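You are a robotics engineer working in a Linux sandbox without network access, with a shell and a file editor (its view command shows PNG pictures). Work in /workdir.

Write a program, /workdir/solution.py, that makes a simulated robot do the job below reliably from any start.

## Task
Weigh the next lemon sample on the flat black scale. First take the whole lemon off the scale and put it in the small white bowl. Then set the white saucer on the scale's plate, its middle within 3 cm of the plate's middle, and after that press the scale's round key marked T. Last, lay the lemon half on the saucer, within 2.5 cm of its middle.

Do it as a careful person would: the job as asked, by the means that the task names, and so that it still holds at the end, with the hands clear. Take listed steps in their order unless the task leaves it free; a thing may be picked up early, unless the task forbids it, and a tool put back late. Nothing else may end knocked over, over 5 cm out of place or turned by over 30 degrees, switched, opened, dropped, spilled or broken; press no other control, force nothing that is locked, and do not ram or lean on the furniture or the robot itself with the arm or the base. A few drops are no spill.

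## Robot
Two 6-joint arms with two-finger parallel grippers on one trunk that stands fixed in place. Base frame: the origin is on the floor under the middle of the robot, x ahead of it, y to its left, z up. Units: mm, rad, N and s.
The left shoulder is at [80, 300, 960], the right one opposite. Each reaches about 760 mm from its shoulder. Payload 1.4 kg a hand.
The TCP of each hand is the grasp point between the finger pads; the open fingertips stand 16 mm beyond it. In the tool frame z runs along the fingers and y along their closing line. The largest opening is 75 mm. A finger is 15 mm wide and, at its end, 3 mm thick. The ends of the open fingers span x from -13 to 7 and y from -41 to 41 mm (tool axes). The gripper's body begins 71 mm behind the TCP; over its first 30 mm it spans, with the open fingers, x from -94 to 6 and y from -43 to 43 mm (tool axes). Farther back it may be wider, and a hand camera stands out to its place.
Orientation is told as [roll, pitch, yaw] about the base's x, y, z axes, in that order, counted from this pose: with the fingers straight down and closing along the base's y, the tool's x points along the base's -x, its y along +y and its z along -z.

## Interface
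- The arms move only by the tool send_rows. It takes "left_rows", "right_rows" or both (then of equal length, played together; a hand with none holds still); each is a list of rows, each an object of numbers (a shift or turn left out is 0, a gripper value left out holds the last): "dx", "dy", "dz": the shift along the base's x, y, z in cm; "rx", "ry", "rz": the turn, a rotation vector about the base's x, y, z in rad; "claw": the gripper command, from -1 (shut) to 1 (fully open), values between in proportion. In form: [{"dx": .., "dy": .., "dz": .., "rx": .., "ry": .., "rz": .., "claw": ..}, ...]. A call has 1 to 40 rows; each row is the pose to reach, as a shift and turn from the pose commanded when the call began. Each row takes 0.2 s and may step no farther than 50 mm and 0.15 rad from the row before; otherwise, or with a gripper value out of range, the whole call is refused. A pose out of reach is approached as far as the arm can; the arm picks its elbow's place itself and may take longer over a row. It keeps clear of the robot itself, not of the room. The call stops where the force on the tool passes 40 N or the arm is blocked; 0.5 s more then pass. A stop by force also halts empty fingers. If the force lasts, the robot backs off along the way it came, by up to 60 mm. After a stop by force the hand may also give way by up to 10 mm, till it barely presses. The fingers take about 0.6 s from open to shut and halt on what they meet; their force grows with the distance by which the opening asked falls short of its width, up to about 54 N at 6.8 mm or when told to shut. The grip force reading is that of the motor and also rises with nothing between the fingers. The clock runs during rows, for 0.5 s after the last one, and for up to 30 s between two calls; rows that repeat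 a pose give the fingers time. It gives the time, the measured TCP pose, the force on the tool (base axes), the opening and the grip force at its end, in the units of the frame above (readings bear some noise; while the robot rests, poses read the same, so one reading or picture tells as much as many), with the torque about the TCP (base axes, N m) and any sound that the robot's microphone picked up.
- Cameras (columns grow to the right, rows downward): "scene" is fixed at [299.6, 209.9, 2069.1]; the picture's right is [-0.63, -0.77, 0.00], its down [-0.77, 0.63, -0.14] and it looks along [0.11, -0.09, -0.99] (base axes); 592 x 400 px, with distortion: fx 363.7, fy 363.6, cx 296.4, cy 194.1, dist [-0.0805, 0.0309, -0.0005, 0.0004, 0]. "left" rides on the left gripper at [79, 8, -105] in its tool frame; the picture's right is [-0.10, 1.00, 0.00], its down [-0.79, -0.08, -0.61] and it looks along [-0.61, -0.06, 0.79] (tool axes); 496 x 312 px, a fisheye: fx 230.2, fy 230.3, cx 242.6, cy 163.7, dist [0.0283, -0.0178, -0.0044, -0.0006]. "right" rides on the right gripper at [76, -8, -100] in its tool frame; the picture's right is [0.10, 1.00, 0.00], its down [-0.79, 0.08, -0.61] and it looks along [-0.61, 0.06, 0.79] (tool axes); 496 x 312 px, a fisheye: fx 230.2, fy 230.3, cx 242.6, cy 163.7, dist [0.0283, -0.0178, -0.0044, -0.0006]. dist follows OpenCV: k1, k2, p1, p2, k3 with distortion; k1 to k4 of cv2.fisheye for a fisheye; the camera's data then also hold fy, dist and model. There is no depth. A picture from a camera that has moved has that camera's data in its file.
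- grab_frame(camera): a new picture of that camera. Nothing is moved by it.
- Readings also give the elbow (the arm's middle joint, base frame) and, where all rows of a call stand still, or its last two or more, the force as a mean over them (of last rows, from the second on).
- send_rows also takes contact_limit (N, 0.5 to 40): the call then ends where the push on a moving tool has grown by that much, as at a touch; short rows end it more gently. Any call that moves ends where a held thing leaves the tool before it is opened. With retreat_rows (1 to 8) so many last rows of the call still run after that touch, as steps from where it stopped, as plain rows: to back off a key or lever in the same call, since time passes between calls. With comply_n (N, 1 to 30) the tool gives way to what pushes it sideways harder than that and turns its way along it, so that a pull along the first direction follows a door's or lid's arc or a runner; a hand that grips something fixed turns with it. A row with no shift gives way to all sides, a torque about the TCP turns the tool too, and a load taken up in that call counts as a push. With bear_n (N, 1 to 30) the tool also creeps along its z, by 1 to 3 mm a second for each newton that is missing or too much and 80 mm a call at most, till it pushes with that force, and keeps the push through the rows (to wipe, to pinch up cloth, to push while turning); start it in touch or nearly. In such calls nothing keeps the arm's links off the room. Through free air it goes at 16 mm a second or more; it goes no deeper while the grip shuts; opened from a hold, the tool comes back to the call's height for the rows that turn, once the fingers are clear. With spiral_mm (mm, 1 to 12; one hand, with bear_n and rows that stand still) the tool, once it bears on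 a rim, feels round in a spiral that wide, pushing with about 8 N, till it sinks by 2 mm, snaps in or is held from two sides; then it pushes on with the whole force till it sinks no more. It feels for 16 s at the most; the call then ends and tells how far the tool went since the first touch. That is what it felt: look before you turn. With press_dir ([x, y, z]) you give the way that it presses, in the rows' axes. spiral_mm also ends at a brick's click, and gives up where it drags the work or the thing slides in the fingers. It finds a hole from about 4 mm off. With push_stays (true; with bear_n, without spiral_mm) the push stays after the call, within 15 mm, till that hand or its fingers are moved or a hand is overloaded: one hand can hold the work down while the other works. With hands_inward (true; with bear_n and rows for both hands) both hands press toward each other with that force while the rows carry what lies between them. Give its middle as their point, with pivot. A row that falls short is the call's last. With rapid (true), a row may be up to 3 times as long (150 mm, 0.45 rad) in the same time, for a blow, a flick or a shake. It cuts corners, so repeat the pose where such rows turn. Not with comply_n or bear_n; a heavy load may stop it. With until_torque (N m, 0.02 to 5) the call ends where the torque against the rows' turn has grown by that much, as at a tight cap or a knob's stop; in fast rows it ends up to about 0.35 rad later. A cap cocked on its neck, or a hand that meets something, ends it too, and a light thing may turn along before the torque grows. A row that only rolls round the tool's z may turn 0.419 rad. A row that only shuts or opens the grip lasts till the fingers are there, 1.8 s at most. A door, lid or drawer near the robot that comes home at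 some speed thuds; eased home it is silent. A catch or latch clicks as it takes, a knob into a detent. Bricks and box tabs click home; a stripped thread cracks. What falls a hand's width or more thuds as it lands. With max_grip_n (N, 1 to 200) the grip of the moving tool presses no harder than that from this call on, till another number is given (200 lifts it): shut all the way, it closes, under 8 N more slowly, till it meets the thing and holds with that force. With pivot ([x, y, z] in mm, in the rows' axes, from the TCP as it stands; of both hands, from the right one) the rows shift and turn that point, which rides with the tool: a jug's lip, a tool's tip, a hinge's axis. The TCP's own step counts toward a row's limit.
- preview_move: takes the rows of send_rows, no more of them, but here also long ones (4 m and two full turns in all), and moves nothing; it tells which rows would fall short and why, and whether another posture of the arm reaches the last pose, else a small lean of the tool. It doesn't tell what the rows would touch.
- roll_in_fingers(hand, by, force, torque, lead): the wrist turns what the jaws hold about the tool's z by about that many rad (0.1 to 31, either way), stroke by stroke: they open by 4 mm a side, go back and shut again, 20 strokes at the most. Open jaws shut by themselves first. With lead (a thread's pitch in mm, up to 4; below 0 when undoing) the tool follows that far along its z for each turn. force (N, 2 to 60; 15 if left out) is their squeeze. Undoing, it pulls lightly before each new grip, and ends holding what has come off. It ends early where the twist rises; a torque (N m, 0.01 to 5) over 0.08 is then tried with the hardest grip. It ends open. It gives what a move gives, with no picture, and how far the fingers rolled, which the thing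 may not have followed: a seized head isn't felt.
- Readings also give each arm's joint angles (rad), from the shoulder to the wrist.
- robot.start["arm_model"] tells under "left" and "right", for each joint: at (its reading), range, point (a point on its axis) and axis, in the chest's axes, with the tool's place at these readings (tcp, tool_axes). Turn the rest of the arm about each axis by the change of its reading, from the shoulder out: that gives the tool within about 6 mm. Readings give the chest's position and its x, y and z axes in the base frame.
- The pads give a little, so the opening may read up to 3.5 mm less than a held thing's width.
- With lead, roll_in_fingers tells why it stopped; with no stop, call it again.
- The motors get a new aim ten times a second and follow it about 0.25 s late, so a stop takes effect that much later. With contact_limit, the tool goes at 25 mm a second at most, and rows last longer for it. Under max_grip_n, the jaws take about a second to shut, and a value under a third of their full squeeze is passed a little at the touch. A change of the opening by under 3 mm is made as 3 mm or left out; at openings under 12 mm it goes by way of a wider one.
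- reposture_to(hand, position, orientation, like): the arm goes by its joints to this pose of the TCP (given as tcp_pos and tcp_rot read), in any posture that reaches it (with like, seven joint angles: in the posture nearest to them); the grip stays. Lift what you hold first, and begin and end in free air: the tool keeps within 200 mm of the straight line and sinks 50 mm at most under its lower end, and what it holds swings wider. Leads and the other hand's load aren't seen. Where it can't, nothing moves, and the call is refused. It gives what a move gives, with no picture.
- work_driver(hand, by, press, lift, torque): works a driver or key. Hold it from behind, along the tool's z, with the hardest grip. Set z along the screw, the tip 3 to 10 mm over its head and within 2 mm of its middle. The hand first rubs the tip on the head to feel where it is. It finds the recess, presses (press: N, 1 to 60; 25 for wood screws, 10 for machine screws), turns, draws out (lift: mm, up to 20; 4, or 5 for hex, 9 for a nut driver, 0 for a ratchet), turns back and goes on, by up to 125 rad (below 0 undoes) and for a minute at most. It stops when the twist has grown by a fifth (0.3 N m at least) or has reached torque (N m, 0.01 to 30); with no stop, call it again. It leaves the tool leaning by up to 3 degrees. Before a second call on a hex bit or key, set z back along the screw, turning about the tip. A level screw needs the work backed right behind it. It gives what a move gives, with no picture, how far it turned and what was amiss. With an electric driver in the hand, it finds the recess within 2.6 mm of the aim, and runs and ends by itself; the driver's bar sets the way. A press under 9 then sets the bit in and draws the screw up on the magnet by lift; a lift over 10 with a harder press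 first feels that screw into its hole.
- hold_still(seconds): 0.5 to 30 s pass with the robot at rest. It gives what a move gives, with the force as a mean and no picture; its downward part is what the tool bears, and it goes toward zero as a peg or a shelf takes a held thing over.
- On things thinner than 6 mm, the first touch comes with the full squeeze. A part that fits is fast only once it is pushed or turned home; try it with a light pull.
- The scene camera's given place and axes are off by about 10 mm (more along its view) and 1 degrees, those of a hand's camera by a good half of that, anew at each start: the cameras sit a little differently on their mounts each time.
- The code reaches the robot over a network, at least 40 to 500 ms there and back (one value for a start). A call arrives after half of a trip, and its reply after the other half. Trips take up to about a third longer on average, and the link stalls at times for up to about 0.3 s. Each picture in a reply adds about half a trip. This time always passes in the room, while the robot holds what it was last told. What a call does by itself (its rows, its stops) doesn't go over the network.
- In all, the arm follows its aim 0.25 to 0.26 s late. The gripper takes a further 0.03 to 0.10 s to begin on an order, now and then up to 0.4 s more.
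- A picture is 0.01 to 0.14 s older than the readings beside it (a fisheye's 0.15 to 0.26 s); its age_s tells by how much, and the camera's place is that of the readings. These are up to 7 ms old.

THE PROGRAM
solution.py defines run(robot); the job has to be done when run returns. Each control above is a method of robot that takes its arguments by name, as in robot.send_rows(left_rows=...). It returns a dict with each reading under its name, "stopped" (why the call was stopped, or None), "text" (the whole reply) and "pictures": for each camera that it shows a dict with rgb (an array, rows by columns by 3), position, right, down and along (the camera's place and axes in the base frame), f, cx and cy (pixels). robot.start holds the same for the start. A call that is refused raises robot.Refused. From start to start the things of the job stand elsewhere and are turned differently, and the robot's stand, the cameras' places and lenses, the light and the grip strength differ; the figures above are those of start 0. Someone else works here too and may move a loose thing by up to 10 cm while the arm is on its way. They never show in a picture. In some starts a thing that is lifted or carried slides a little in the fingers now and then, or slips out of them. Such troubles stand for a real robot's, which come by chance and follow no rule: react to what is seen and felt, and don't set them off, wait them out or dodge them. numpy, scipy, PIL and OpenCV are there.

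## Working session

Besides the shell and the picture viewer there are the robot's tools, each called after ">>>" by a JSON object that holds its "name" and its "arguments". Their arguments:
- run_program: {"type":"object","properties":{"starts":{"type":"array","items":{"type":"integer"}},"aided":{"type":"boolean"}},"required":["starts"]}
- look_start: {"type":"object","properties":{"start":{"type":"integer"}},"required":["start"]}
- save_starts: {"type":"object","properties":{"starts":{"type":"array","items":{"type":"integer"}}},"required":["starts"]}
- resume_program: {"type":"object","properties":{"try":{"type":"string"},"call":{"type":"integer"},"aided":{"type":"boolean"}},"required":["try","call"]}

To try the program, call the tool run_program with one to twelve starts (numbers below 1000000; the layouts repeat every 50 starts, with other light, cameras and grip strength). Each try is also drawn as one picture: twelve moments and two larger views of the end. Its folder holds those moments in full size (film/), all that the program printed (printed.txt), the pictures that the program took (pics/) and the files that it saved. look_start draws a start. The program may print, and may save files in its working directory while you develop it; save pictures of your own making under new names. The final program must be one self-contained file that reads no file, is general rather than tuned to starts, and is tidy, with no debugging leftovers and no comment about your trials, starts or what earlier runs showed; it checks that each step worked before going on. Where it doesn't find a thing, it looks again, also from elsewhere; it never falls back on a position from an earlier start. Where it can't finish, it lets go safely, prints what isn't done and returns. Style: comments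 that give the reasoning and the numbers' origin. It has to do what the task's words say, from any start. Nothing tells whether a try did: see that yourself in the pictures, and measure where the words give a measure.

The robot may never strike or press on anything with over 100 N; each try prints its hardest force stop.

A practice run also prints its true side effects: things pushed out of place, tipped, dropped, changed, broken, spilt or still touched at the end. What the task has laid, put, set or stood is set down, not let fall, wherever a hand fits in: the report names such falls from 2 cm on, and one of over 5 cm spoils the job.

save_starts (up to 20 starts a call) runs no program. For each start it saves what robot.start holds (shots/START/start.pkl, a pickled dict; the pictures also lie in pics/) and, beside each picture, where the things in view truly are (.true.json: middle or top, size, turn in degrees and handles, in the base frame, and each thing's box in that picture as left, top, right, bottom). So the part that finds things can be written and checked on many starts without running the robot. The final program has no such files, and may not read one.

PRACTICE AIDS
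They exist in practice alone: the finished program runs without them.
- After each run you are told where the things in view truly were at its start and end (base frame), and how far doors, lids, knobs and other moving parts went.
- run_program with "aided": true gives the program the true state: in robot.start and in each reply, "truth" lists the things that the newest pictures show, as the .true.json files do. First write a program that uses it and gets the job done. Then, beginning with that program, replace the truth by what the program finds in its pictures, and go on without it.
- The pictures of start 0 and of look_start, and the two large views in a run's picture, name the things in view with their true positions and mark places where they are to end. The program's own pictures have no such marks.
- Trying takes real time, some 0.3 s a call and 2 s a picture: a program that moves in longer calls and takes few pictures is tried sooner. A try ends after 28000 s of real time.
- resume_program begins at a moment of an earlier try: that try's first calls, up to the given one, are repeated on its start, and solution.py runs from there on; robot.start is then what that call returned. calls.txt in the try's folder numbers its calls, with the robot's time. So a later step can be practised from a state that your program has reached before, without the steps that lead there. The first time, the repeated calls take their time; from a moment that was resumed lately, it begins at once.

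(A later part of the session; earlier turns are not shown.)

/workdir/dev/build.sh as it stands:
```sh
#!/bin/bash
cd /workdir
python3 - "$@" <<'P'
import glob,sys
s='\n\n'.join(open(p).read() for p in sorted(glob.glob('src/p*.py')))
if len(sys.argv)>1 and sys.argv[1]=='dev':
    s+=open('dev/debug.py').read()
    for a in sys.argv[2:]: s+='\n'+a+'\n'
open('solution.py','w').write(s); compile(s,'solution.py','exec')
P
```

```bash
cd /workdir; cat src/p4_planner.py src/p5_arms.py
```

```text
# ---------------------------------------------------------------------------------------------
# Planning. Every wish is a squared cost, scaled so that 1 is a mild drawback.
# ---------------------------------------------------------------------------------------------
# Hand orientations to try: azimuth off the line from the arm's base, tilt from straight down, roll.
ANGLES = grid(np.arange(-90, 91, 7.5), np.arange(0, 76, 3.0), np.arange(-172.5, 181, 7.5)) * DEG
ORIENTATIONS = leaning(*ANGLES.T)
NUDGES = grid(*[np.array([-5, -2.5, -1, 0, 1, 2.5, 5]) * DEG] * 3)
TOO_COSTLY = 25.0
RELAY_COST = 7.0  # what it is worth to save setting a thing down for the other hand

# opening: of the fingers on the way in; points: where in the tool frame the thing's grip point may lie,
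# each with its cost; width: the range of the opening that a proper hold reads; force: of the grip;
# release: the opening that frees it; lift: enough to clear the rim or edge that it has to pass;
# askew: the tilt that costs 1 when it is set down; shifts: (toward the arm, up, cost) for its goal.
Handling = namedtuple("Handling", "opening points width force release lift askew shifts")
HANDLING = {
    # The lemon is nearly as long as the bowl is wide, so it is let go with its tips at the rim's height.
    "lemon": Handling(OPEN, [((-2, 0, 0), 0), ((-2, 0, 5), 0.4), ((-2, 0, 9), 1.2)], (44, 70), 25, 66, 50,
                      15 * DEG, [(0, 5, 0), (3, 12, 1.5)]),
    # The half is widest at its cut face, so only the fingers' ends can hold it.
    "half": Handling(OPEN, [((1, 0, 10), 0)], (40, 62), 20, 68, 28, 7 * DEG, [(0, 0, 0), (8, 0, 1.5)]),
    # The saucer is wider than the hand opens and is pinched by its rim, which takes the full force.
    "saucer": Handling(25.0, [((-2, 0, 15.5), 0)], (0.4, 14), 200, 18, 22, 5 * DEG, [(0, 0, 0), (10, 0, 1.5)]),
}

Stance = namedtuple("Stance", "cost position axes")
NO_STANCE = Stance(np.inf, None, None)
# Where a thing is to go: a point in the frame of its carrier, and the hand that takes it on from there.
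Goal = namedtuple("Goal", "carrier point taker", defaults=[None])


def cheapest(options):
    return min(options, key=lambda option: option[0])


class Planner:
    """Chooses true poses of the tool, and ways between them, from what the world holds."""

    def __init__(self, world):
        self.world = world
        self.shunned = []  # tool axes with which something went wrong

    def scenery(self):
        return {name: self.world.pose(name) for name in self.world.standing()}

    def homes(self):
        """Where the things last stood on the bare counter, in the scale's frame, which is square to the counter."""
        return {name: self.world.local("scale", place) for name, place in self.world.home.items()}

    # -- costs

    def strain(self, hand, position, axes):
        """Near a straight elbow or a joint's end no room is left to correct; beyond, it is infinite."""
        joints, bend = self.world.joints_for(hand, position, axes)
        margin = np.minimum(joints - JOINT_LOW, JOINT_HIGH - joints)
        cost = (excess(0.6, bend) / 0.2) ** 2 + np.sum((excess(0.2, margin) / 0.1) ** 2, -1) + (joints[..., 4] / 1.5) ** 2
        return np.where((bend > 0.25) & (margin.min(-1) > 0.04), cost, np.inf)

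    def known_room(self, points):
        """How far points are inside the space known to be free of other gear.

        That is all before the scale's front edge, and the lanes from the robot up to the job's things.
        """
        if "scale" not in self.world.anchor:
            return np.inf
        x, y, _ = np.moveaxis(self.world.local("scale", points), -1, 0)
        front, back = SCALE.middle[0] + SCALE.half_size[0] * np.array([-1, 1])
        room = np.maximum(front - x, np.minimum(back - x, 170 - np.abs(y)))
        for name, home in self.homes().items():
            across = np.minimum(y - min(home[1] - 100, -170), max(home[1] + 100, 170) - y)
            room = np.maximum(room, np.minimum(home[0] + max(SHAPES[name].radius, 60) - x, across))
        return room + 12

    def crowding(self, hand, position, axes, opening, scenery, load=None, berth=0.0):
        """The cost of coming near the counter, the things or unknown space with hand, arm or load."""
        balls = gripper_balls(opening)
        wanted = 3 + 0.08 * (FINGERTIP[2] - balls[:, 2])  # errors of tilt grow away from the tips
        if load is not None:
            balls, wanted = np.vstack([balls, load]), np.r_[wanted, np.full(len(load), 3.0)]
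        _, elbow, wrist, root, _ = arm_chain(hand, self.world.joints_for(hand, position, axes)[0])[0]
        arm = np.stack([root] + [wrist + (elbow - wrist) * part for part in (0, 0.25, 0.5, 0.75, 1)], 1)
        points = np.concatenate([position[:, None] + apply(axes[:, None], balls[:, :3]), arm], 1)
        radii, wanted = np.r_[balls[:, 3], [35] * 6], np.r_[wanted, [20] * 6]
        room = np.minimum(points[..., 2] - COUNTER, self.known_room(points))
        for name, (origin, own) in scenery.items():
            near = np.linalg.norm(points - origin, axis=-1) < (260 if name == "scale" else 150)
            room[near] = np.minimum(room[near], SHAPES[name].distance((points[near] - origin) @ own))
        room -= radii
        return np.sum((excess(wanted + berth, room) / (4 + berth / 2)) ** 2 + excess(0.3 * wanted, room) ** 2, 1)

    # -- poses

    def orientations(self, hand, point, near):
        """All orientations, or those close to one chosen before; each with a cost."""
        if near is None:
            axes, cost = turn(azimuth_from(hand, point) * UP) @ ORIENTATIONS, np.zeros(len(ORIENTATIONS))
            for shunned in self.shunned:  # 3 less the trace is about the square of the angle between
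                cost += 3 * np.exp(-(3 - np.sum(axes * shunned, (1, 2))) / (20 * DEG) ** 2)
            return axes, cost
        return turn(NUDGES) @ near, np.sum((NUDGES / (4 * DEG)) ** 2, 1)

    def ranked(self, hand, position, axes, cost, opening, scenery, slack=0.0):
        """The stances within slack of the best, best first. Clearance is slow to reckon, so it comes last."""
        keep = cost < TOO_COSTLY
        position, axes = position[keep], axes[keep]
        cost = cost[keep] + self.strain(hand, position, axes)
        balls = gripper_balls(opening)
        cost[(position[:, 2:] + axes[:, 2] @ balls[:, :3].T - balls[:, 3]).min(1) < COUNTER - 3] = np.inf
        order, total, bound = np.argsort(cost), np.full(len(cost), np.inf), TOO_COSTLY
        for first in range(0, len(order), 300):
            batch = order[first:first + 300]
            if cost[batch[0]] >= bound:
                break
            total[batch] = cost[batch] + self.crowding(hand, position[batch], axes[batch], opening, scenery)
            bound = min(bound, total.min() + slack)
        return [Stance(total[i], position[i], axes[i]) for i in np.argsort(total)[:np.sum(total <= bound)]]

    def picks(self, hand, name, scenery, near=None, slack=0.0):
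        """Stances from which the fingers can close on a thing, best first."""
        origin, own = scenery[name]
        axes, cost = self.orientations(hand, origin, near)
        closing_along_axis = slope(axes[:, :, 1] @ own[:, 2])
        if name == "lemon":  # across its girth
            target = origin
            cost += (closing_along_axis / (18 * DEG)) ** 2 + (slope(axes[:, 2, 1]) / (25 * DEG)) ** 2
        elif name == "half":  # level, and below its centre of mass, where its wall is still steep
            target = origin + 12 * own[:, 2]
            cost += (closing_along_axis / (5 * DEG)) ** 2
        else:  # one finger under the rim, nearly along the wall, which falls inward at 20 degrees
            target = origin - 57.5 * unit(level(axes[:, :, 2])) + 16.5 * UP
            cost += (slope(axes[:, 2, 0]) / (2 * DEG)) ** 2 + ((slope(axes[:, 2, 2]) - 22 * DEG) / (4 * DEG)) ** 2
        handling = HANDLING[name]
        found = [stance for point, extra in handling.points
                 for stance in self.ranked(hand, target - axes @ point, axes, cost + extra, handling.opening, scenery, slack)]
        return sorted(found, key=lambda stance: stance.cost)

    def put(self, hand, name, grip, goal, near=None):
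        """The best stance to let go of a thing whose pose in the tool frame is grip."""
        point, handling = self.world.place(goal.carrier, goal.point), HANDLING[name]
        axes, cost = self.orientations(hand, point, near)
        axis = axes @ grip[1][:, 2]
        cost += ((slope(axis[:, 2]) if name == "lemon" else np.arccos(np.clip(axis[:, 2], -1, 1))) / handling.askew) ** 2
        if name == "lemon" and goal.taker:  # pointing at that arm, it is easiest to take
            cost += (slope(axis @ np.cross(UP, unit(level(point - ARM_BASE[goal.taker])))) / (25 * DEG)) ** 2
        axes, axis, cost = (values[cost < TOO_COSTLY] for values in (axes, axis, cost))
        position = point + depth_below_origin(name, axis[:, 2])[:, None] * UP - axes @ grip[0]
        scenery = {other: pose for other, pose in self.scenery().items() if other != name}
        inward = unit(level(ARM_BASE[hand] - point))
        shifts = [(0, 0, 0)] if goal.taker else handling.shifts
        return cheapest([NO_STANCE] + [stance for toward, up, extra in shifts for stance in self.ranked(
            hand, position + toward * inward + up * UP, axes, cost + extra, handling.release, scenery)])

    def transfer(self, hand, name, goal, scenery):
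        """The pick that, together with the put that it allows, costs least; and that cost."""
        best, tried = (np.inf, NO_STANCE), []
        if max(np.linalg.norm(point - ARM_BASE[hand]) for point in
               (scenery[name][0], self.world.place(goal.carrier, goal.point))) > WORK_RADIUS + SHAPES[name].radius:
            return best
        for pick in self.picks(hand, name, scenery, slack=6.0):
            if pick.cost + 0.5 > best[0] or len(tried) >= 40:
                break
            # Picks that hold the thing alike allow the same puts.
            grip = within((pick.position, pick.axes), scenery[name])
            likeness = np.r_[grip[0] / 4, grip[1][:, 2] / (7 * DEG)]
            if all(np.linalg.norm(likeness - other) > 1 for other in tried):
                tried.append(likeness)
                best = cheapest([best, (pick.cost + self.put(hand, name, grip, goal).cost, pick)])
        return best

    def spare_spot(self, name, taker):
        """A free place on the counter, among the job's things and as near as can be to both arms."""
        world, radius = self.world, max(SHAPES[name].radius, 42)
        footprints = [SCALE.middle + SCALE.half_size * grid([-1, 1], [-1, 1])]
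        footprints += [home[:2] + SHAPES[other].points[:, :2] for other, home in self.homes().items()]
        hull = cv2.convexHull(np.vstack(footprints).astype(np.float32))
        spots = grid(np.arange(-200, 250, 10.0), np.arange(-500, 500, 10.0), [-SCALE.height])
        inside = np.array([cv2.pointPolygonTest(hull, (x, y), True) for x, y, _ in spots])
        points = world.place("scale") + spots @ world.pose("scale")[1].T
        room = np.min([SHAPES[other].distance(world.local(other, points + 15 * UP))
                       for other in world.standing() if other != name], 0)
        reach = np.max([np.linalg.norm(points - ARM_BASE[hand], axis=1) for hand in HANDS], 0)
        cost = reach / 60 + (excess(radius - 10, inside) / 8) ** 2 + (excess(radius + 35, room) / 12) ** 2
        return Goal("scale", spots[cost.argmin()], taker)

    def route(self, name, goal):
        """The hand, pick and goal of the next leg: straight there, or to a spot for the other hand."""
        scenery, legs = self.scenery(), []
        for hand in HANDS:
            cost, pick = self.transfer(hand, name, goal, scenery)
            legs.append((cost, hand, pick, goal))
        for giver, taker in (HANDS, HANDS[::-1]):
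            if cheapest(legs)[0] > RELAY_COST:
                spot = self.spare_spot(name, taker)
                point = self.world.place(spot.carrier, spot.point)
                there = self.world.resting(name, point, lying(name, azimuth_from(taker, point)))[0]
                cost = RELAY_COST + self.transfer(taker, name, goal, {**scenery, name: there})[0]
                if cost < cheapest(legs)[0]:
                    first, pick = self.transfer(giver, name, spot, scenery)
                    legs.append((cost + first, giver, pick, spot))
        if not np.isfinite(cheapest(legs)[0]):
            raise Setback(f"no way found to bring the {name} to its place")
        return cheapest(legs)[1:]

    def press(self, hand, near=None):
        """The stance with the shut fingers' leading corner on the key; steep, so that they do not skid."""
        key = self.world.place("scale", SCALE.key)
        axes, cost = self.orientations(hand, key, near)
        cost += (np.arccos(np.clip(-axes[:, 2, 2], -1, 1)) / (35 * DEG)) ** 2
        cost += (slope(axes[:, 2, 1]) / (5 * DEG)) ** 2 + (excess(axes[:, 2, 0], -0.2) / 0.1) ** 2
        # Judged 5 mm above the key, since touching it is the aim.
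        found = self.ranked(hand, key + 5 * UP - axes @ FINGERTIP, axes, cost, 0.0, self.scenery())
        return found[0]._replace(position=found[0].position - 5 * UP) if found else NO_STANCE

    def shifted(self, hand, position, axes, shift):
        """The pose shifted; where that is out of reach, also leaned outward or drawn in, or shifted less."""
        if not np.any(shift):
            return position, axes
        outward = unit(level(position - ARM_BASE[hand]))
        lean, inward, part = grid([0, 3, 6, 10, 15], [-20, 0, 4, 10, 20, 40], [1, 0.8, 0.6, 0.4, 0]).T
        positions = position + part[:, None] * shift - inward[:, None] * outward
        leaned = turn(lean[:, None] * DEG * np.cross(outward, UP)) @ axes
        cost = (lean / 6) ** 2 + (inward / 5) ** 2 + ((1 - part) / 0.1) ** 2 + self.strain(hand, positions, leaned) / 4
        return positions[cost.argmin()], leaned[cost.argmin()]

    # -- ways

    def joints_along(self, hand, positions, axes):
        """Joint readings for true poses, kept inside the ranges by enough for the lead on friction."""
        low = JOINT_LOW + 0.02
        low[2] = ELBOW_STRAIGHT + 0.2
        return np.clip(self.world.joints_for(hand, positions, axes)[0], low, JOINT_HIGH - 0.02)

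    def line(self, hand, position, axes):
        start, part = self.world.tool(hand), np.linspace(0, 1, 9)[1:, None]
        change = pose_change((position, axes), start)
        return self.joints_along(hand, start[0] + part * change[:3], turn(part * change[3:]) @ start[1])

    def way(self, hand, position, axes, opening):
        """Joints along a free way to a pose: the straight one, bent up or back as far as need be."""
        world, part = self.world, np.linspace(0, 1, 25)[1:, None]
        start, begin = world.tool(hand)[0], world.joints[hand]
        turning = world.tool(hand, begin + part * (world.joints_for(hand, position, axes)[0] - begin))[1]
        straight = start + part * (position - start)
        back = -world.pose("scale")[1][:, 0] if "scale" in world.anchor else unit(level(ARM_BASE[hand] - straight))
        held, load = world.held_by(hand), None
        if held:
            (origin, own), balls = world.own_pose(held), SHAPES[held].balls
            load = np.c_[origin + balls[:, :3] @ own.T, balls[:, 3]]
        options, scenery = [], self.scenery()
        for up, away, steep in grid([0, 12, 25, 45, 75, 120], [0, 35, 80, 140], [1, 2.5]):
            bump = np.minimum(steep * np.sin(np.pi * part), 1)
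            joints = self.joints_along(hand, straight + bump * (up * UP + away * back), turning)
            cost = self.crowding(hand, *world.tool(hand, joints), opening, scenery, load, berth=12.0).mean()
            # A load is kept low, so that it would not fall far.
            cost += up / (15 if held else 60) + away / 80 + np.abs(np.diff(joints, axis=0)).max() ** 2 * 10
            options.append((cost, joints))
        return cheapest(options)[1]
# ---------------------------------------------------------------------------------------------
# Driving the soft arms
# ---------------------------------------------------------------------------------------------
# Friction stops each joint short of its aim, by 0.2 to 0.6 degrees as measured. The aim leads by
# 85 % of that, so that a correction falls a little short rather than swinging to and fro.
LEAD = 0.85 * np.array([0.2, 0.57, 0.4, 0.38, 0.35, 0.35]) * DEG
# The most mm a row; with a turn of the lead on top, a row stays within its 50 mm and 0.15 rad.
BRISK, CARRYING, GENTLE = 28.0, 22.0, 10.0
MOST_ROWS = 40


class Arms:
    """Turns joint paths into rows, and keeps the commanded poses from which rows count."""

    def __init__(self, robot, world):
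        self.robot, self.world = robot, world
        self.aim = {hand: forward(hand, world.joints[hand]) for hand in HANDS}
        self.lead = {hand: np.zeros(6) for hand in HANDS}

    def send(self, hand, aims, opening=None, **options):
        """Play rows through these commanded poses; gives the reply."""
        claw = {} if opening is None else {"claw": float(np.clip(2 * opening / OPEN - 1, -1, 1))}
        changes = [pose_change(aim, self.aim[hand]) / [10, 10, 10, 1, 1, 1] for aim in aims]
        rows = [dict(zip(("dx", "dy", "dz", "rx", "ry", "rz"), change.tolist()), **claw) for change in changes]
        try:
            reply = self.robot.send_rows(**{hand + "_rows": rows}, **options)
        except self.robot.Refused as refusal:
            raise Setback(f"a move was refused: {refusal}") from None
        self.world.note(reply)
        self.aim[hand] = aims[-1]
        if reply["stopped"] or "out of reach" in reply["text"]:  # the command now lies near the arm
            self.aim[hand], self.lead[hand] = forward(hand, self.world.joints[hand]), np.zeros(6)
        return reply

    def aims_along(self, hand, path, pace, bearing):
        """Commanded poses that take the joints along a path, starting and ending softly.

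        What the arm trails by now, beyond friction, is sag under a load or give under a push.
        While bearing, that is allowed for all the way; otherwise it is let off on the way.
        """
        last = self.world.joints[hand]
        sag = inverse(hand, *self.aim[hand]) - last - self.lead[hand]
        path = np.vstack([last, path])
        positions, axes = forward(hand, path)
        turns = np.linalg.norm(turn_of(axes[1:] @ axes[:-1].swapaxes(1, 2)), axis=1)
        steps = np.max([np.linalg.norm(np.diff(positions, axis=0), axis=1), 320 * turns,
                        200 * np.abs(np.diff(path, axis=0)).max(1)], 0)
        run = np.r_[0, np.cumsum(steps / pace + 0.1 / len(steps))]
        phase = np.linspace(0, np.pi, int(run[-1] * np.pi / 2) + (3 if bearing else 6))[1:]
        aims = []
        for at in run[-1] * (1 - np.cos(phase)) / 2:
            joints = np.array([np.interp(at, run, column) for column in path.T])
            moved = np.abs(joints - last) > 0.0012  # under 1 mm at arm's length
            self.lead[hand] = np.where(moved, LEAD * np.sign(joints - last), self.lead[hand])
            last = np.where(moved, joints, last)
            aims.append(forward(hand, joints + self.lead[hand] + sag * (1 if bearing else 1 - at / run[-1])))
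        return aims

    def follow(self, hand, path, pace, opening=None, bearing=True):
        aims = self.aims_along(hand, path, pace, bearing)
        aims += aims[-1:] * 2  # the arm trails by 0.25 s and a picture by as much again
        for first in range(0, len(aims), MOST_ROWS):
            stopped = self.send(hand, aims[first:first + MOST_ROWS], opening)["stopped"]
            if stopped:
                raise Setback(f"the {hand} arm was stopped: {stopped}")

    def set_fingers(self, hand, opening, force=200):
        self.send(hand, [self.aim[hand]] * 4, opening, max_grip_n=force)
```

```bash
cd /workdir; cat src/p6_job.py; cat dev/debug.py
```

```text
# ---------------------------------------------------------------------------------------------
# The job
# ---------------------------------------------------------------------------------------------
GOALS = {"lemon": Goal("bowl", SHAPES["bowl"].floor * UP), "saucer": Goal("scale", SCALE.plate),
         "half": Goal("saucer", SHAPES["saucer"].floor * UP)}
STEP_WORDS = {"lemon": "the lemon into the bowl", "saucer": "the saucer onto the scale's plate",
              "tare": "pressing the key marked T", "half": "the lemon half onto the saucer"}
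# The task's 30 and 25 mm, less what the pictures may err; a lemon farther out than this is not in the bowl.
TOLERANCE = {"lemon": 25.0, "saucer": 23.0, "half": 19.0}
# Larger and plainer things first: once known, they are not mistaken for the others.
SEARCH_ORDER = ("saucer", "bowl", "lemon", "half", "scale")
# The job takes four to seven rounds of looking and doing one step; the rest are for mishaps.
MOST_ROUNDS = 24


class Job:
    def __init__(self, robot):
        self.robot = robot
        self.world = World(robot.start)
        self.planner = Planner(self.world)
        self.arms = Arms(robot, self.world)
        self.prepared = self.tared = False
        self.parked = set()
        self.picked_at = {}  # hand -> the tool's pose when it last took a thing
        self.attempt = None  # the tool's axes in the step under way

    # -- moving

    def travel(self, hand, position, axes, opening=None):
        """Go by a free way."""
        self.parked.discard(hand)
        widest = max(self.world.opening[hand], opening or 0)
        pace = CARRYING if self.world.held_by(hand) else BRISK
        self.arms.follow(hand, self.planner.way(hand, position, axes, widest), pace, opening)

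    def glide(self, hand, position, axes, tolerance=np.inf):
        """Go straight, and correct until the fingers are within the tolerance."""
        for _ in range(4):
            self.arms.follow(hand, self.planner.line(hand, position, axes), GENTLE)
            if np.linalg.norm(self.world.tool(hand)[0] - position) < tolerance:
                break

    def draw_back(self, hand, distance, upward=0.0):
        position, axes = self.world.tool(hand)
        self.glide(hand, *self.planner.shifted(hand, position, axes, distance * unit(upward * UP - axes[:, 2])))

    def perch(self, hand, azimuth, radius, height, tilt, opening=None):
        """Go to a pose over the robot's side of the counter."""
        position = level(ARM_BASE[hand]) + [radius * np.cos(azimuth), radius * np.sin(azimuth), height]
        self.travel(hand, position, leaning(azimuth, tilt), opening)

    def park(self, hand):
        if hand not in self.parked:
            self.perch(hand, 0.0, 200, COUNTER + 120, 20 * DEG, OPEN)
            self.parked.add(hand)

    # -- looking

    def picture(self, camera):
        return self.robot.grab_frame(camera=camera)["pictures"][camera]

    def look(self, camera):
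        return self.world.new_view(camera, self.picture(camera))

    def toward_work(self, hand):
        known = [self.world.place(name) for name in ("lemon", "scale") if name in self.world.standing()]
        return azimuth_from(hand, known[-1] if known else np.array([600.0, 0.0, COUNTER]))

    def outlooks(self):
        """Views of the counter: from where the cameras are, then from other places of the free hands."""
        for camera in ("scene",) + HANDS:
            yield self.look(camera)
        for aside, radius in ((0, 280), (-30, 240), (30, 240), (-60, 200), (60, 200)):
            for hand in HANDS:
                if not self.world.held_by(hand):
                    self.perch(hand, self.toward_work(hand) + aside * DEG, radius, COUNTER + 160, 30 * DEG)
                    yield self.look(hand)
                    yield self.look("scene")
                    self.park(hand)

    def survey(self):
        """See every thing that is not in a hand, wherever it may be by now."""
        wanted = [name for name in SEARCH_ORDER if name not in self.world.holder]
        for view in self.outlooks():
            wanted = [name for name in wanted if not self.world.find(view, name)]
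            if not wanted:
                return
        raise Setback("cannot see the " + " and the ".join(wanted))

    def watch(self, hand, needed=None):
        """Update all that the hand's camera shows; gives whether that includes the thing that is needed."""
        world, view = self.world, self.look(hand)
        seen = {name: world.track(view, name) if name in (needed, world.held_by(hand)) else world.sight(view, name)
                for name in world.standing() + list(world.holder)}
        if seen.get(needed) == "missing":
            raise Setback(f"the {needed} is not where it was")
        return seen.get(needed) == "seen"

    def prepare(self):
        """Find the things roughly, get the hands over the counter and place their cameras by their fingers."""
        world = self.world
        view = world.new_view("scene", self.robot.start["pictures"]["scene"])
        for name in SEARCH_ORDER:
            world.find(view, name)
        for hand in HANDS:
            position, axes = world.tool(hand)
            if position[2] < COUNTER + 80:  # it hangs before the counter's edge
                self.glide(hand, level(position) + (COUNTER + 90) * UP, axes)
            self.park(hand)
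        for hand in HANDS:
            for aside, tilt in ((0, 55), (-20, 62), (20, 62), (0, 70)):  # the white wall behind the fingers
                self.perch(hand, self.toward_work(hand) + aside * DEG, 320, COUNTER + 195, tilt * DEG, OPEN)
                picture = self.picture(hand)
                if world.calibrate_mount(hand, picture):
                    break
            view = world.new_view(hand, picture)
            for name in SEARCH_ORDER:
                if name in world.anchor:
                    world.sight(view, name)
            self.park(hand)
        self.prepared = True

    # -- handling

    def pick(self, hand, name, planned):
        world, planner, handling = self.world, self.planner, HANDLING[name]
        self.attempt, inward = planned.axes, planned.axes[:, 2]
        self.travel(hand, *planner.shifted(hand, planned.position, planned.axes, -90 * inward), handling.opening)
        # Each look is nearer, and so truer, than the last; the fingers come in along their own line.
        sightings = 0
        for short, tolerance in ((45, np.inf), (18, 4.0), (0, 2.0), (0, 2.0)):
            sightings += self.watch(hand, name)
            stance = cheapest([NO_STANCE] + planner.picks(hand, name, planner.scenery(), planned.axes))
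            if stance is NO_STANCE or not (short or sightings):
                raise Setback(f"the {name} cannot be taken as planned")
            position, axes = planner.shifted(hand, stance.position, stance.axes, -short * inward)
            if short or np.linalg.norm(world.tool(hand)[0] - position) > tolerance:
                self.glide(hand, position, axes, tolerance)
        self.picked_at[hand] = world.tool(hand)
        grip = within(world.tool(hand), world.pose(name))
        self.arms.set_fingers(hand, 0, handling.force)
        world.take(name, hand, grip)
        self.check_width(hand, name)
        self.glide(hand, *planner.shifted(hand, *world.tool(hand), handling.lift * UP), 6.0)
        self.check_width(hand, name)
        self.watch(hand)

    def holds(self, hand, name):
        low, high = HANDLING[name].width
        return low < self.world.opening[hand] < high

    def check_width(self, hand, name):
        if not self.holds(hand, name):
            raise Setback(f"the {name} is not in the fingers")

    def put(self, hand, name, goal):
        world, planner, handling = self.world, self.planner, HANDLING[name]
        planned = planner.put(hand, name, world.own_pose(name), goal)
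        if planned is NO_STANCE:  # the goal has moved, or the thing has slid: set it down to take it anew
            goal = planner.spare_spot(name, hand)
            planned = planner.put(hand, name, world.own_pose(name), goal)
        if planned is NO_STANCE:
            self.put_back(hand, name)
            raise Setback(f"no way found to bring the {name} to its place")
        self.attempt = planned.axes
        self.travel(hand, *planner.shifted(hand, planned.position, planned.axes, handling.lift * UP))
        for height in (handling.lift, 10, 0):
            self.check_width(hand, name)
            self.watch(hand, goal.carrier)
            stance = planner.put(hand, name, world.own_pose(name), goal, planned.axes)
            if stance is NO_STANCE:
                raise Setback(f"the {name} cannot be set down as planned")
            position, axes = planner.shifted(hand, stance.position, stance.axes, height * UP)
            if height:
                self.glide(hand, position, axes, 2 + height / 5)
        self.let_go(hand, name, position, axes)

    def let_go(self, hand, name, position, axes):
        # Aimed as if empty, the soft wrist sags until the thing stands, and does not spring up afterwards.
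        self.arms.follow(hand, self.planner.line(hand, position, axes), GENTLE, bearing=False)
        self.arms.set_fingers(hand, HANDLING[name].release)
        self.world.set_down(name, 5.0)
        # The finger under the saucer's rim has to leave along the wall, or it would lift the rim.
        self.draw_back(hand, 60, 0.0 if name == "saucer" else 0.8)

    def put_back(self, hand, name):
        """Let go where the thing was taken: that needs no picture, and the arm is known to get there."""
        position, axes = self.picked_at[hand]
        self.travel(hand, *self.planner.shifted(hand, position, axes, HANDLING[name].lift * UP))
        self.let_go(hand, name, position + 2 * UP, axes)

    def move(self, name, goal):
        hand = self.world.holder.get(name)
        if hand is None:
            hand, stance, goal = self.planner.route(name, goal)
            self.pick(hand, name, stance)
        self.put(hand, name, goal)

    def tare(self):
        planner = self.planner
        hand, planned = min(((hand, planner.press(hand)) for hand in HANDS), key=lambda option: option[1].cost)
        if planned is NO_STANCE:
            raise Setback("no way found to the key")
        self.attempt = planned.axes
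        self.travel(hand, *planner.shifted(hand, planned.position, planned.axes, 45 * UP), 0.0)
        clicks = 0
        # A key takes 2 to 25 N and the arm gives about 1 mm for each, so it is aimed that far beyond.
        for depth in (14, 22, 32, 42):
            for height, tolerance in ((25, 4.0), (8, 2.0)):
                self.watch(hand, "scale")
                stance = planner.press(hand, planned.axes)
                if stance is NO_STANCE:
                    raise Setback("the key cannot be pressed as planned")
                self.glide(hand, stance.position + height * UP, stance.axes, tolerance)
            down = self.arms.aims_along(hand, planner.line(hand, stance.position - depth * UP, stance.axes), 6.0, True)
            clicks += "click" in self.arms.send(hand, down + down[-1:] * 2, contact_limit=35)["text"]
            above = planner.shifted(hand, stance.position, stance.axes, 35 * UP)
            self.arms.follow(hand, planner.line(hand, *above), GENTLE, bearing=False)
            # The display has the say; the key's click stands in for it, and a second one overrules it.
            zero = self.shows_zero(hand)
            self.tared = zero or clicks >= (1 if zero is None else 2)
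            if self.tared:
                return
        raise Setback("the key did not take")

    def shows_zero(self, hand):
        """Whether the display reads "0 g", which is 28 mm wide against 47 for the saucer's weight; None if unread."""
        self.arms.send(hand, [self.arms.aim[hand]] * 4)  # time for the reading to settle
        view = self.look(hand)
        width = self.world.text_width(view) if self.world.sight(view, "scale") == "seen" else None
        return None if width is None else width < 37

    # -- the order of things

    def in_place(self, name):
        world, goal = self.world, GOALS[name]
        if not {name, goal.carrier} <= set(world.standing()):
            return False
        return np.linalg.norm(level(world.place(name) - world.place(goal.carrier, goal.point))) < TOLERANCE[name]

    def undone(self):
        self.tared &= self.in_place("saucer")
        done = {"lemon": self.in_place("lemon"), "saucer": self.in_place("saucer"), "tare": self.tared,
                "half": self.tared and self.in_place("half")}
        return [step for step in done if not done[step]]

    def advance(self, step):
        """Work toward a step. A thing in hand comes first, and so does a half that would be tared with the saucer."""
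        world, first = self.world, list(self.world.holder)
        if step in ("saucer", "tare") and not first:
            half = world.place("half")
            if world.floor_under("half", half)[0] > COUNTER + 1:
                first = ["half"]
        name = first[0] if first else step
        if name == "tare":
            self.tare()
        else:
            self.move(name, GOALS[name] if name == step else self.planner.spare_spot(name, HANDS[0]))

    def recover(self):
        """Get empty hands out from among the things, and give up on what has left the fingers."""
        world = self.world
        for hand in sorted(set(HANDS) - self.parked):
            name = world.held_by(hand)
            if name and self.holds(hand, name):
                continue
            if name:
                world.set_down(name, 12.0)
            if world.tool(hand)[0][2] < COUNTER + 70:
                self.arms.set_fingers(hand, OPEN if world.opening[hand] > 30 else 25)
                self.draw_back(hand, 50)

    def park_empty_hands(self):
        for hand in HANDS:
            if not self.world.held_by(hand):
                self.park(hand)

    def work(self):
        """Gives the steps that do not hold at the end."""
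        setback = False
        for _ in range(MOST_ROUNDS):
            try:
                if setback:
                    self.recover()
                setback, self.attempt = False, None
                if not self.prepared:
                    self.prepare()
                self.park_empty_hands()
                self.survey()
                if not self.undone():
                    return []
                self.advance(self.undone()[0])
                self.planner.shunned.clear()
            except Setback as why:
                print(f"Setback: {why}.")
                setback = True
                if self.attempt is not None:
                    self.planner.shunned.append(self.attempt)
        self.give_up()
        return self.undone()

    def give_up(self):
        try:
            self.recover()
            for name, hand in list(self.world.holder.items()):
                self.put_back(hand, name)
            self.park_empty_hands()
        except Setback as why:
            print(f"The hands may not be clear: {why}.")


def run(robot):
    undone = Job(robot).work()
    if undone:
        print("Not done: " + "; ".join(STEP_WORDS[step] for step in undone) + ".")


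# ======================= DEV ONLY =======================
import pickle as _pk, time as _tm
np.set_printoptions(precision=1, suppress=True, linewidth=220)
_N = dict(lemon='lemon', half='lemon half', bowl='sugar bowl', saucer='saucer', scale='kitchen scale tare button')
_S = dict(n=0, truth={}, log=[], trace=open('trace.txt', 'w'), t=0, views=[], snaps=[])
def _say(*a):
    print('[%5.1f]' % _S['t'], *a, file=_S['trace'], flush=True)
def _draw(W, view):
    im = view.rgb[..., ::-1].astype(np.uint8).copy()
    def dots(P, c):
        for u, v in view.project(P[unit(P)[:, 2] > 0.2]): cv2.circle(im, (int(round(u)), int(round(v))), 1, c, -1)
    cam = W.camera(view.camera)
    for n in W.anchor:
        pose = within(cam, W.pose(n))
        if unit(pose[0])[2] < 0.3: continue
        r = view.__dict__.get('res', {}).get(n)
        dots(hull_outline(SHAPES[n].points)(*pose)[0][::1 if view.camera in HANDS else 3], {'seen': (0, 0, 255), 'missing': (255, 0, 255)}.get(r, (255, 128, 0)))
        if n == 'scale': dots(pose[0] + (SCALE.key + revolved([(8.5, 0)], 8)) @ pose[1].T, (0, 255, 0))
    return im
_tw = World.text_width
def _flush(W):
    while _S['views']:
        i, v = _S['views'].pop(0); im = _draw(W, v); cv2.putText(im, '%d %s' % (i, v.tag), (4, 14), 0, 0.5, (0, 255, 0), 1); cv2.imwrite('ann_%03d.jpg' % i, im)
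        out = []; _S['snaps'].append(dict(i=i, tag=v.tag, camera=v.camera, picture=v.lens, truth=v.truth, res=dict(v.__dict__.get('res', {})), world=_pk.dumps(W.__dict__)))
        for n, r in v.__dict__.get('res', {}).items():
            e = ''
            if n in W.anchor and _N[n] in v.truth and r != 'hidden':
                loc = dict(lemon=(0, 0, 0), half=(0, 0, 19), bowl=(0, 0, 21.5), saucer=(0, 0, 10), scale=SCALE.key - 2 * UP)[n]
                e = str(W.place(n, loc) - v.truth[_N[n]]['centre'])
            out.append('%s:%s%s%s' % (n, r[0].upper() if r in ('missing', 'unclear') else r[0], v.__dict__.get('fits', {}).get(n, ''), e))
        _say('  view', i, v.camera, ' '.join(out))
        if v.tag.startswith('tare') and v.__dict__.get('res', {}).get('scale') == 'seen': _say('     width', _tw(W, v))
        for n in W.holder:
            p, A = W.own_pose(n); _say('     in hand', n, p, 'axis', A[:, 2] * 100, 'tilt %.1f' % np.degrees(np.arccos(W.pose(n)[1][2, 2])))
def _wrap(cls, name, before=None, after=None):
    f = getattr(cls, name)
    def g(self, *a, **k):
        if before: before(self, *a, **k)
        r = f(self, *a, **k)
        if after: after(self, r, *a, **k)
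        return r
    setattr(cls, name, g)
def _nv(W, v, cam, pic):
    v.tag = _S.get('tag', ''); v.truth = dict(_S['truth']); _S['views'].append((_S['n'], v)); _S['n'] += 1
_wrap(World, 'new_view', lambda W, *a: _flush(W), _nv)
_fo = fit_outline
def fit_outline(*a):
    _S['fit'] = _fo(*a); return _S['fit']
def _si(W, r, v, n, ls=0):
    v.__dict__.setdefault('res', {})[n] = r
    if _S.get('fit') is not None: v.__dict__.setdefault('fits', {})[n] = '(%.0f,%.0f)' % (100 * _S['fit'].seen, 100 * _S['fit'].support)
_wrap(World, 'sight', lambda W, v, n, ls=0: _S.update(fit=None), _si)
_wrap(World, 'search', None, lambda W, r, v, n, area=None: _say('  search', v.camera, n, r, W.place(n) if r else ''))
_wrap(World, 'calibrate_mount', None, lambda W, r, h, p: _say('  calibrate', h, r, 'support %.2f' % _S['fit'].support, _S['fit'].change[:3]))
def _desc(W, h, st):
    if st.position is None: return 'NONE'
    q, b = W.joints_for(h, st.position, st.axes)
    return 'c%.1f %s tilt%.0f side%.0f roll%.0f bend%.2f' % (st.cost, st.position, np.degrees(np.arccos(-st.axes[2, 2])), np.degrees(q[4]), np.degrees(q[5]), b)
def _step(tag):
    def f(J, *a, **k):
        _flush(J.world); _S['tag'] = tag + ' ' + ' '.join(x for x in a if isinstance(x, str)); _say(_S['tag'].upper(), _desc(J.world, a[0], a[2]) if tag == 'pick' else '')
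    return f
for _n in ('pick', 'put', 'tare', 'survey', 'recover', 'let_go', 'prepare', 'put_back', 'give_up'): _wrap(Job, _n, _step(_n))
def _gl(J, r, h, p, R, tol=np.inf):
    e = pose_change(J.world.tool(h), (p, R)); _say('  glide', h, p, 'err', e[:3], np.degrees(e[3:]), 'F', _S['F'][h])
_wrap(Job, 'glide', lambda J, *a, **k: _flush(J.world), _gl)
_wrap(Job, 'travel', lambda J, *a, **k: _flush(J.world), lambda J, r, h, p, R, o=None: _say('  travel', h, p, 'err', J.world.tool(h)[0] - p))
_wrap(Arms, 'set_fingers', lambda A, *a: _flush(A.world), lambda A, r, h, o, f=200: _say('  fingers', h, o, '->', A.world.opening[h], 'force', _S['G'][h]))
def _pp(P, r, h, n, grip, goal, near=None):
    if n in P.world.holder: _flush(P.world); _say('  plan put', _desc(P.world, h, r), 'relay' if goal.taker else '')
_wrap(Planner, 'put', None, _pp)
_wrap(World, 'text_width', None, lambda W, r, v: _say('  text width', r))
_wrap(Arms, 'send', None, lambda A, r, h, aims, o=None, **k: 'contact_limit' in k and _say('  pressed F', _S['F'][h], 'tip-key', A.world.tool(h)[0] + A.world.tool(h)[1] @ FINGERTIP - A.world.place('scale', SCALE.key)))
_si0 = Setback.__init__
def _sb(self, *a): Exception.__init__(self, *a); _say('SETBACK', *a)
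Setback.__init__ = _sb
class _Spy:
    def __init__(s, r): s.r = r; s.start = r.start; s.Refused = r.Refused; s.t(r.start)
    def t(s, r):
        if r.get('truth'): _S['truth'] = {o['name']: o for o in r['truth']}
    def send_rows(s, **k):
        r = s.r.send_rows(**k); _S['t'] = r['t']; _S['F'] = {h: r[h + '_ft_force'] for h in HANDS}; _S['G'] = {h: r[h + '_grasp_force'] for h in HANDS}
        extra = [l for l in r['text'].split('\n') if l and not l.startswith(('t:', 'left_', 'right_', 'chest', 'left joints', 'right joints'))]
        if extra or r['stopped']: _say('  !!', r['stopped'], extra)
        _S['log'].append(('rows', k, {a: b for a, b in r.items() if a != 'truth'})); return r
    def grab_frame(s, **k):
        r = s.r.grab_frame(**k); s.t(r); _S['log'].append(('pic', k, r)); return r
    def __getattr__(s, n): return getattr(s.r, n)
_run = run
_ji = Job.__init__
def _jinit(J, r): _ji(J, r); _S['job'] = J
Job.__init__ = _jinit
def run(robot):
    try: _run(_Spy(robot))
    finally:
        _flush(_S['job'].world); _pk.dump((dict(robot.start), _S['log']), open('log.pkl', 'wb')); _pk.dump(_S['snaps'], open('snaps.pkl', 'wb'))
```

```bash
cd /workdir; dev/build.sh dev "MOST_ROUNDS = 14"; tail -3 solution.py
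```

```text
        _flush(_S['job'].world); _pk.dump((dict(robot.start), _S['log']), open('log.pkl', 'wb')); _pk.dump(_S['snaps'], open('snaps.pkl', 'wb'))

MOST_ROUNDS = 14
```

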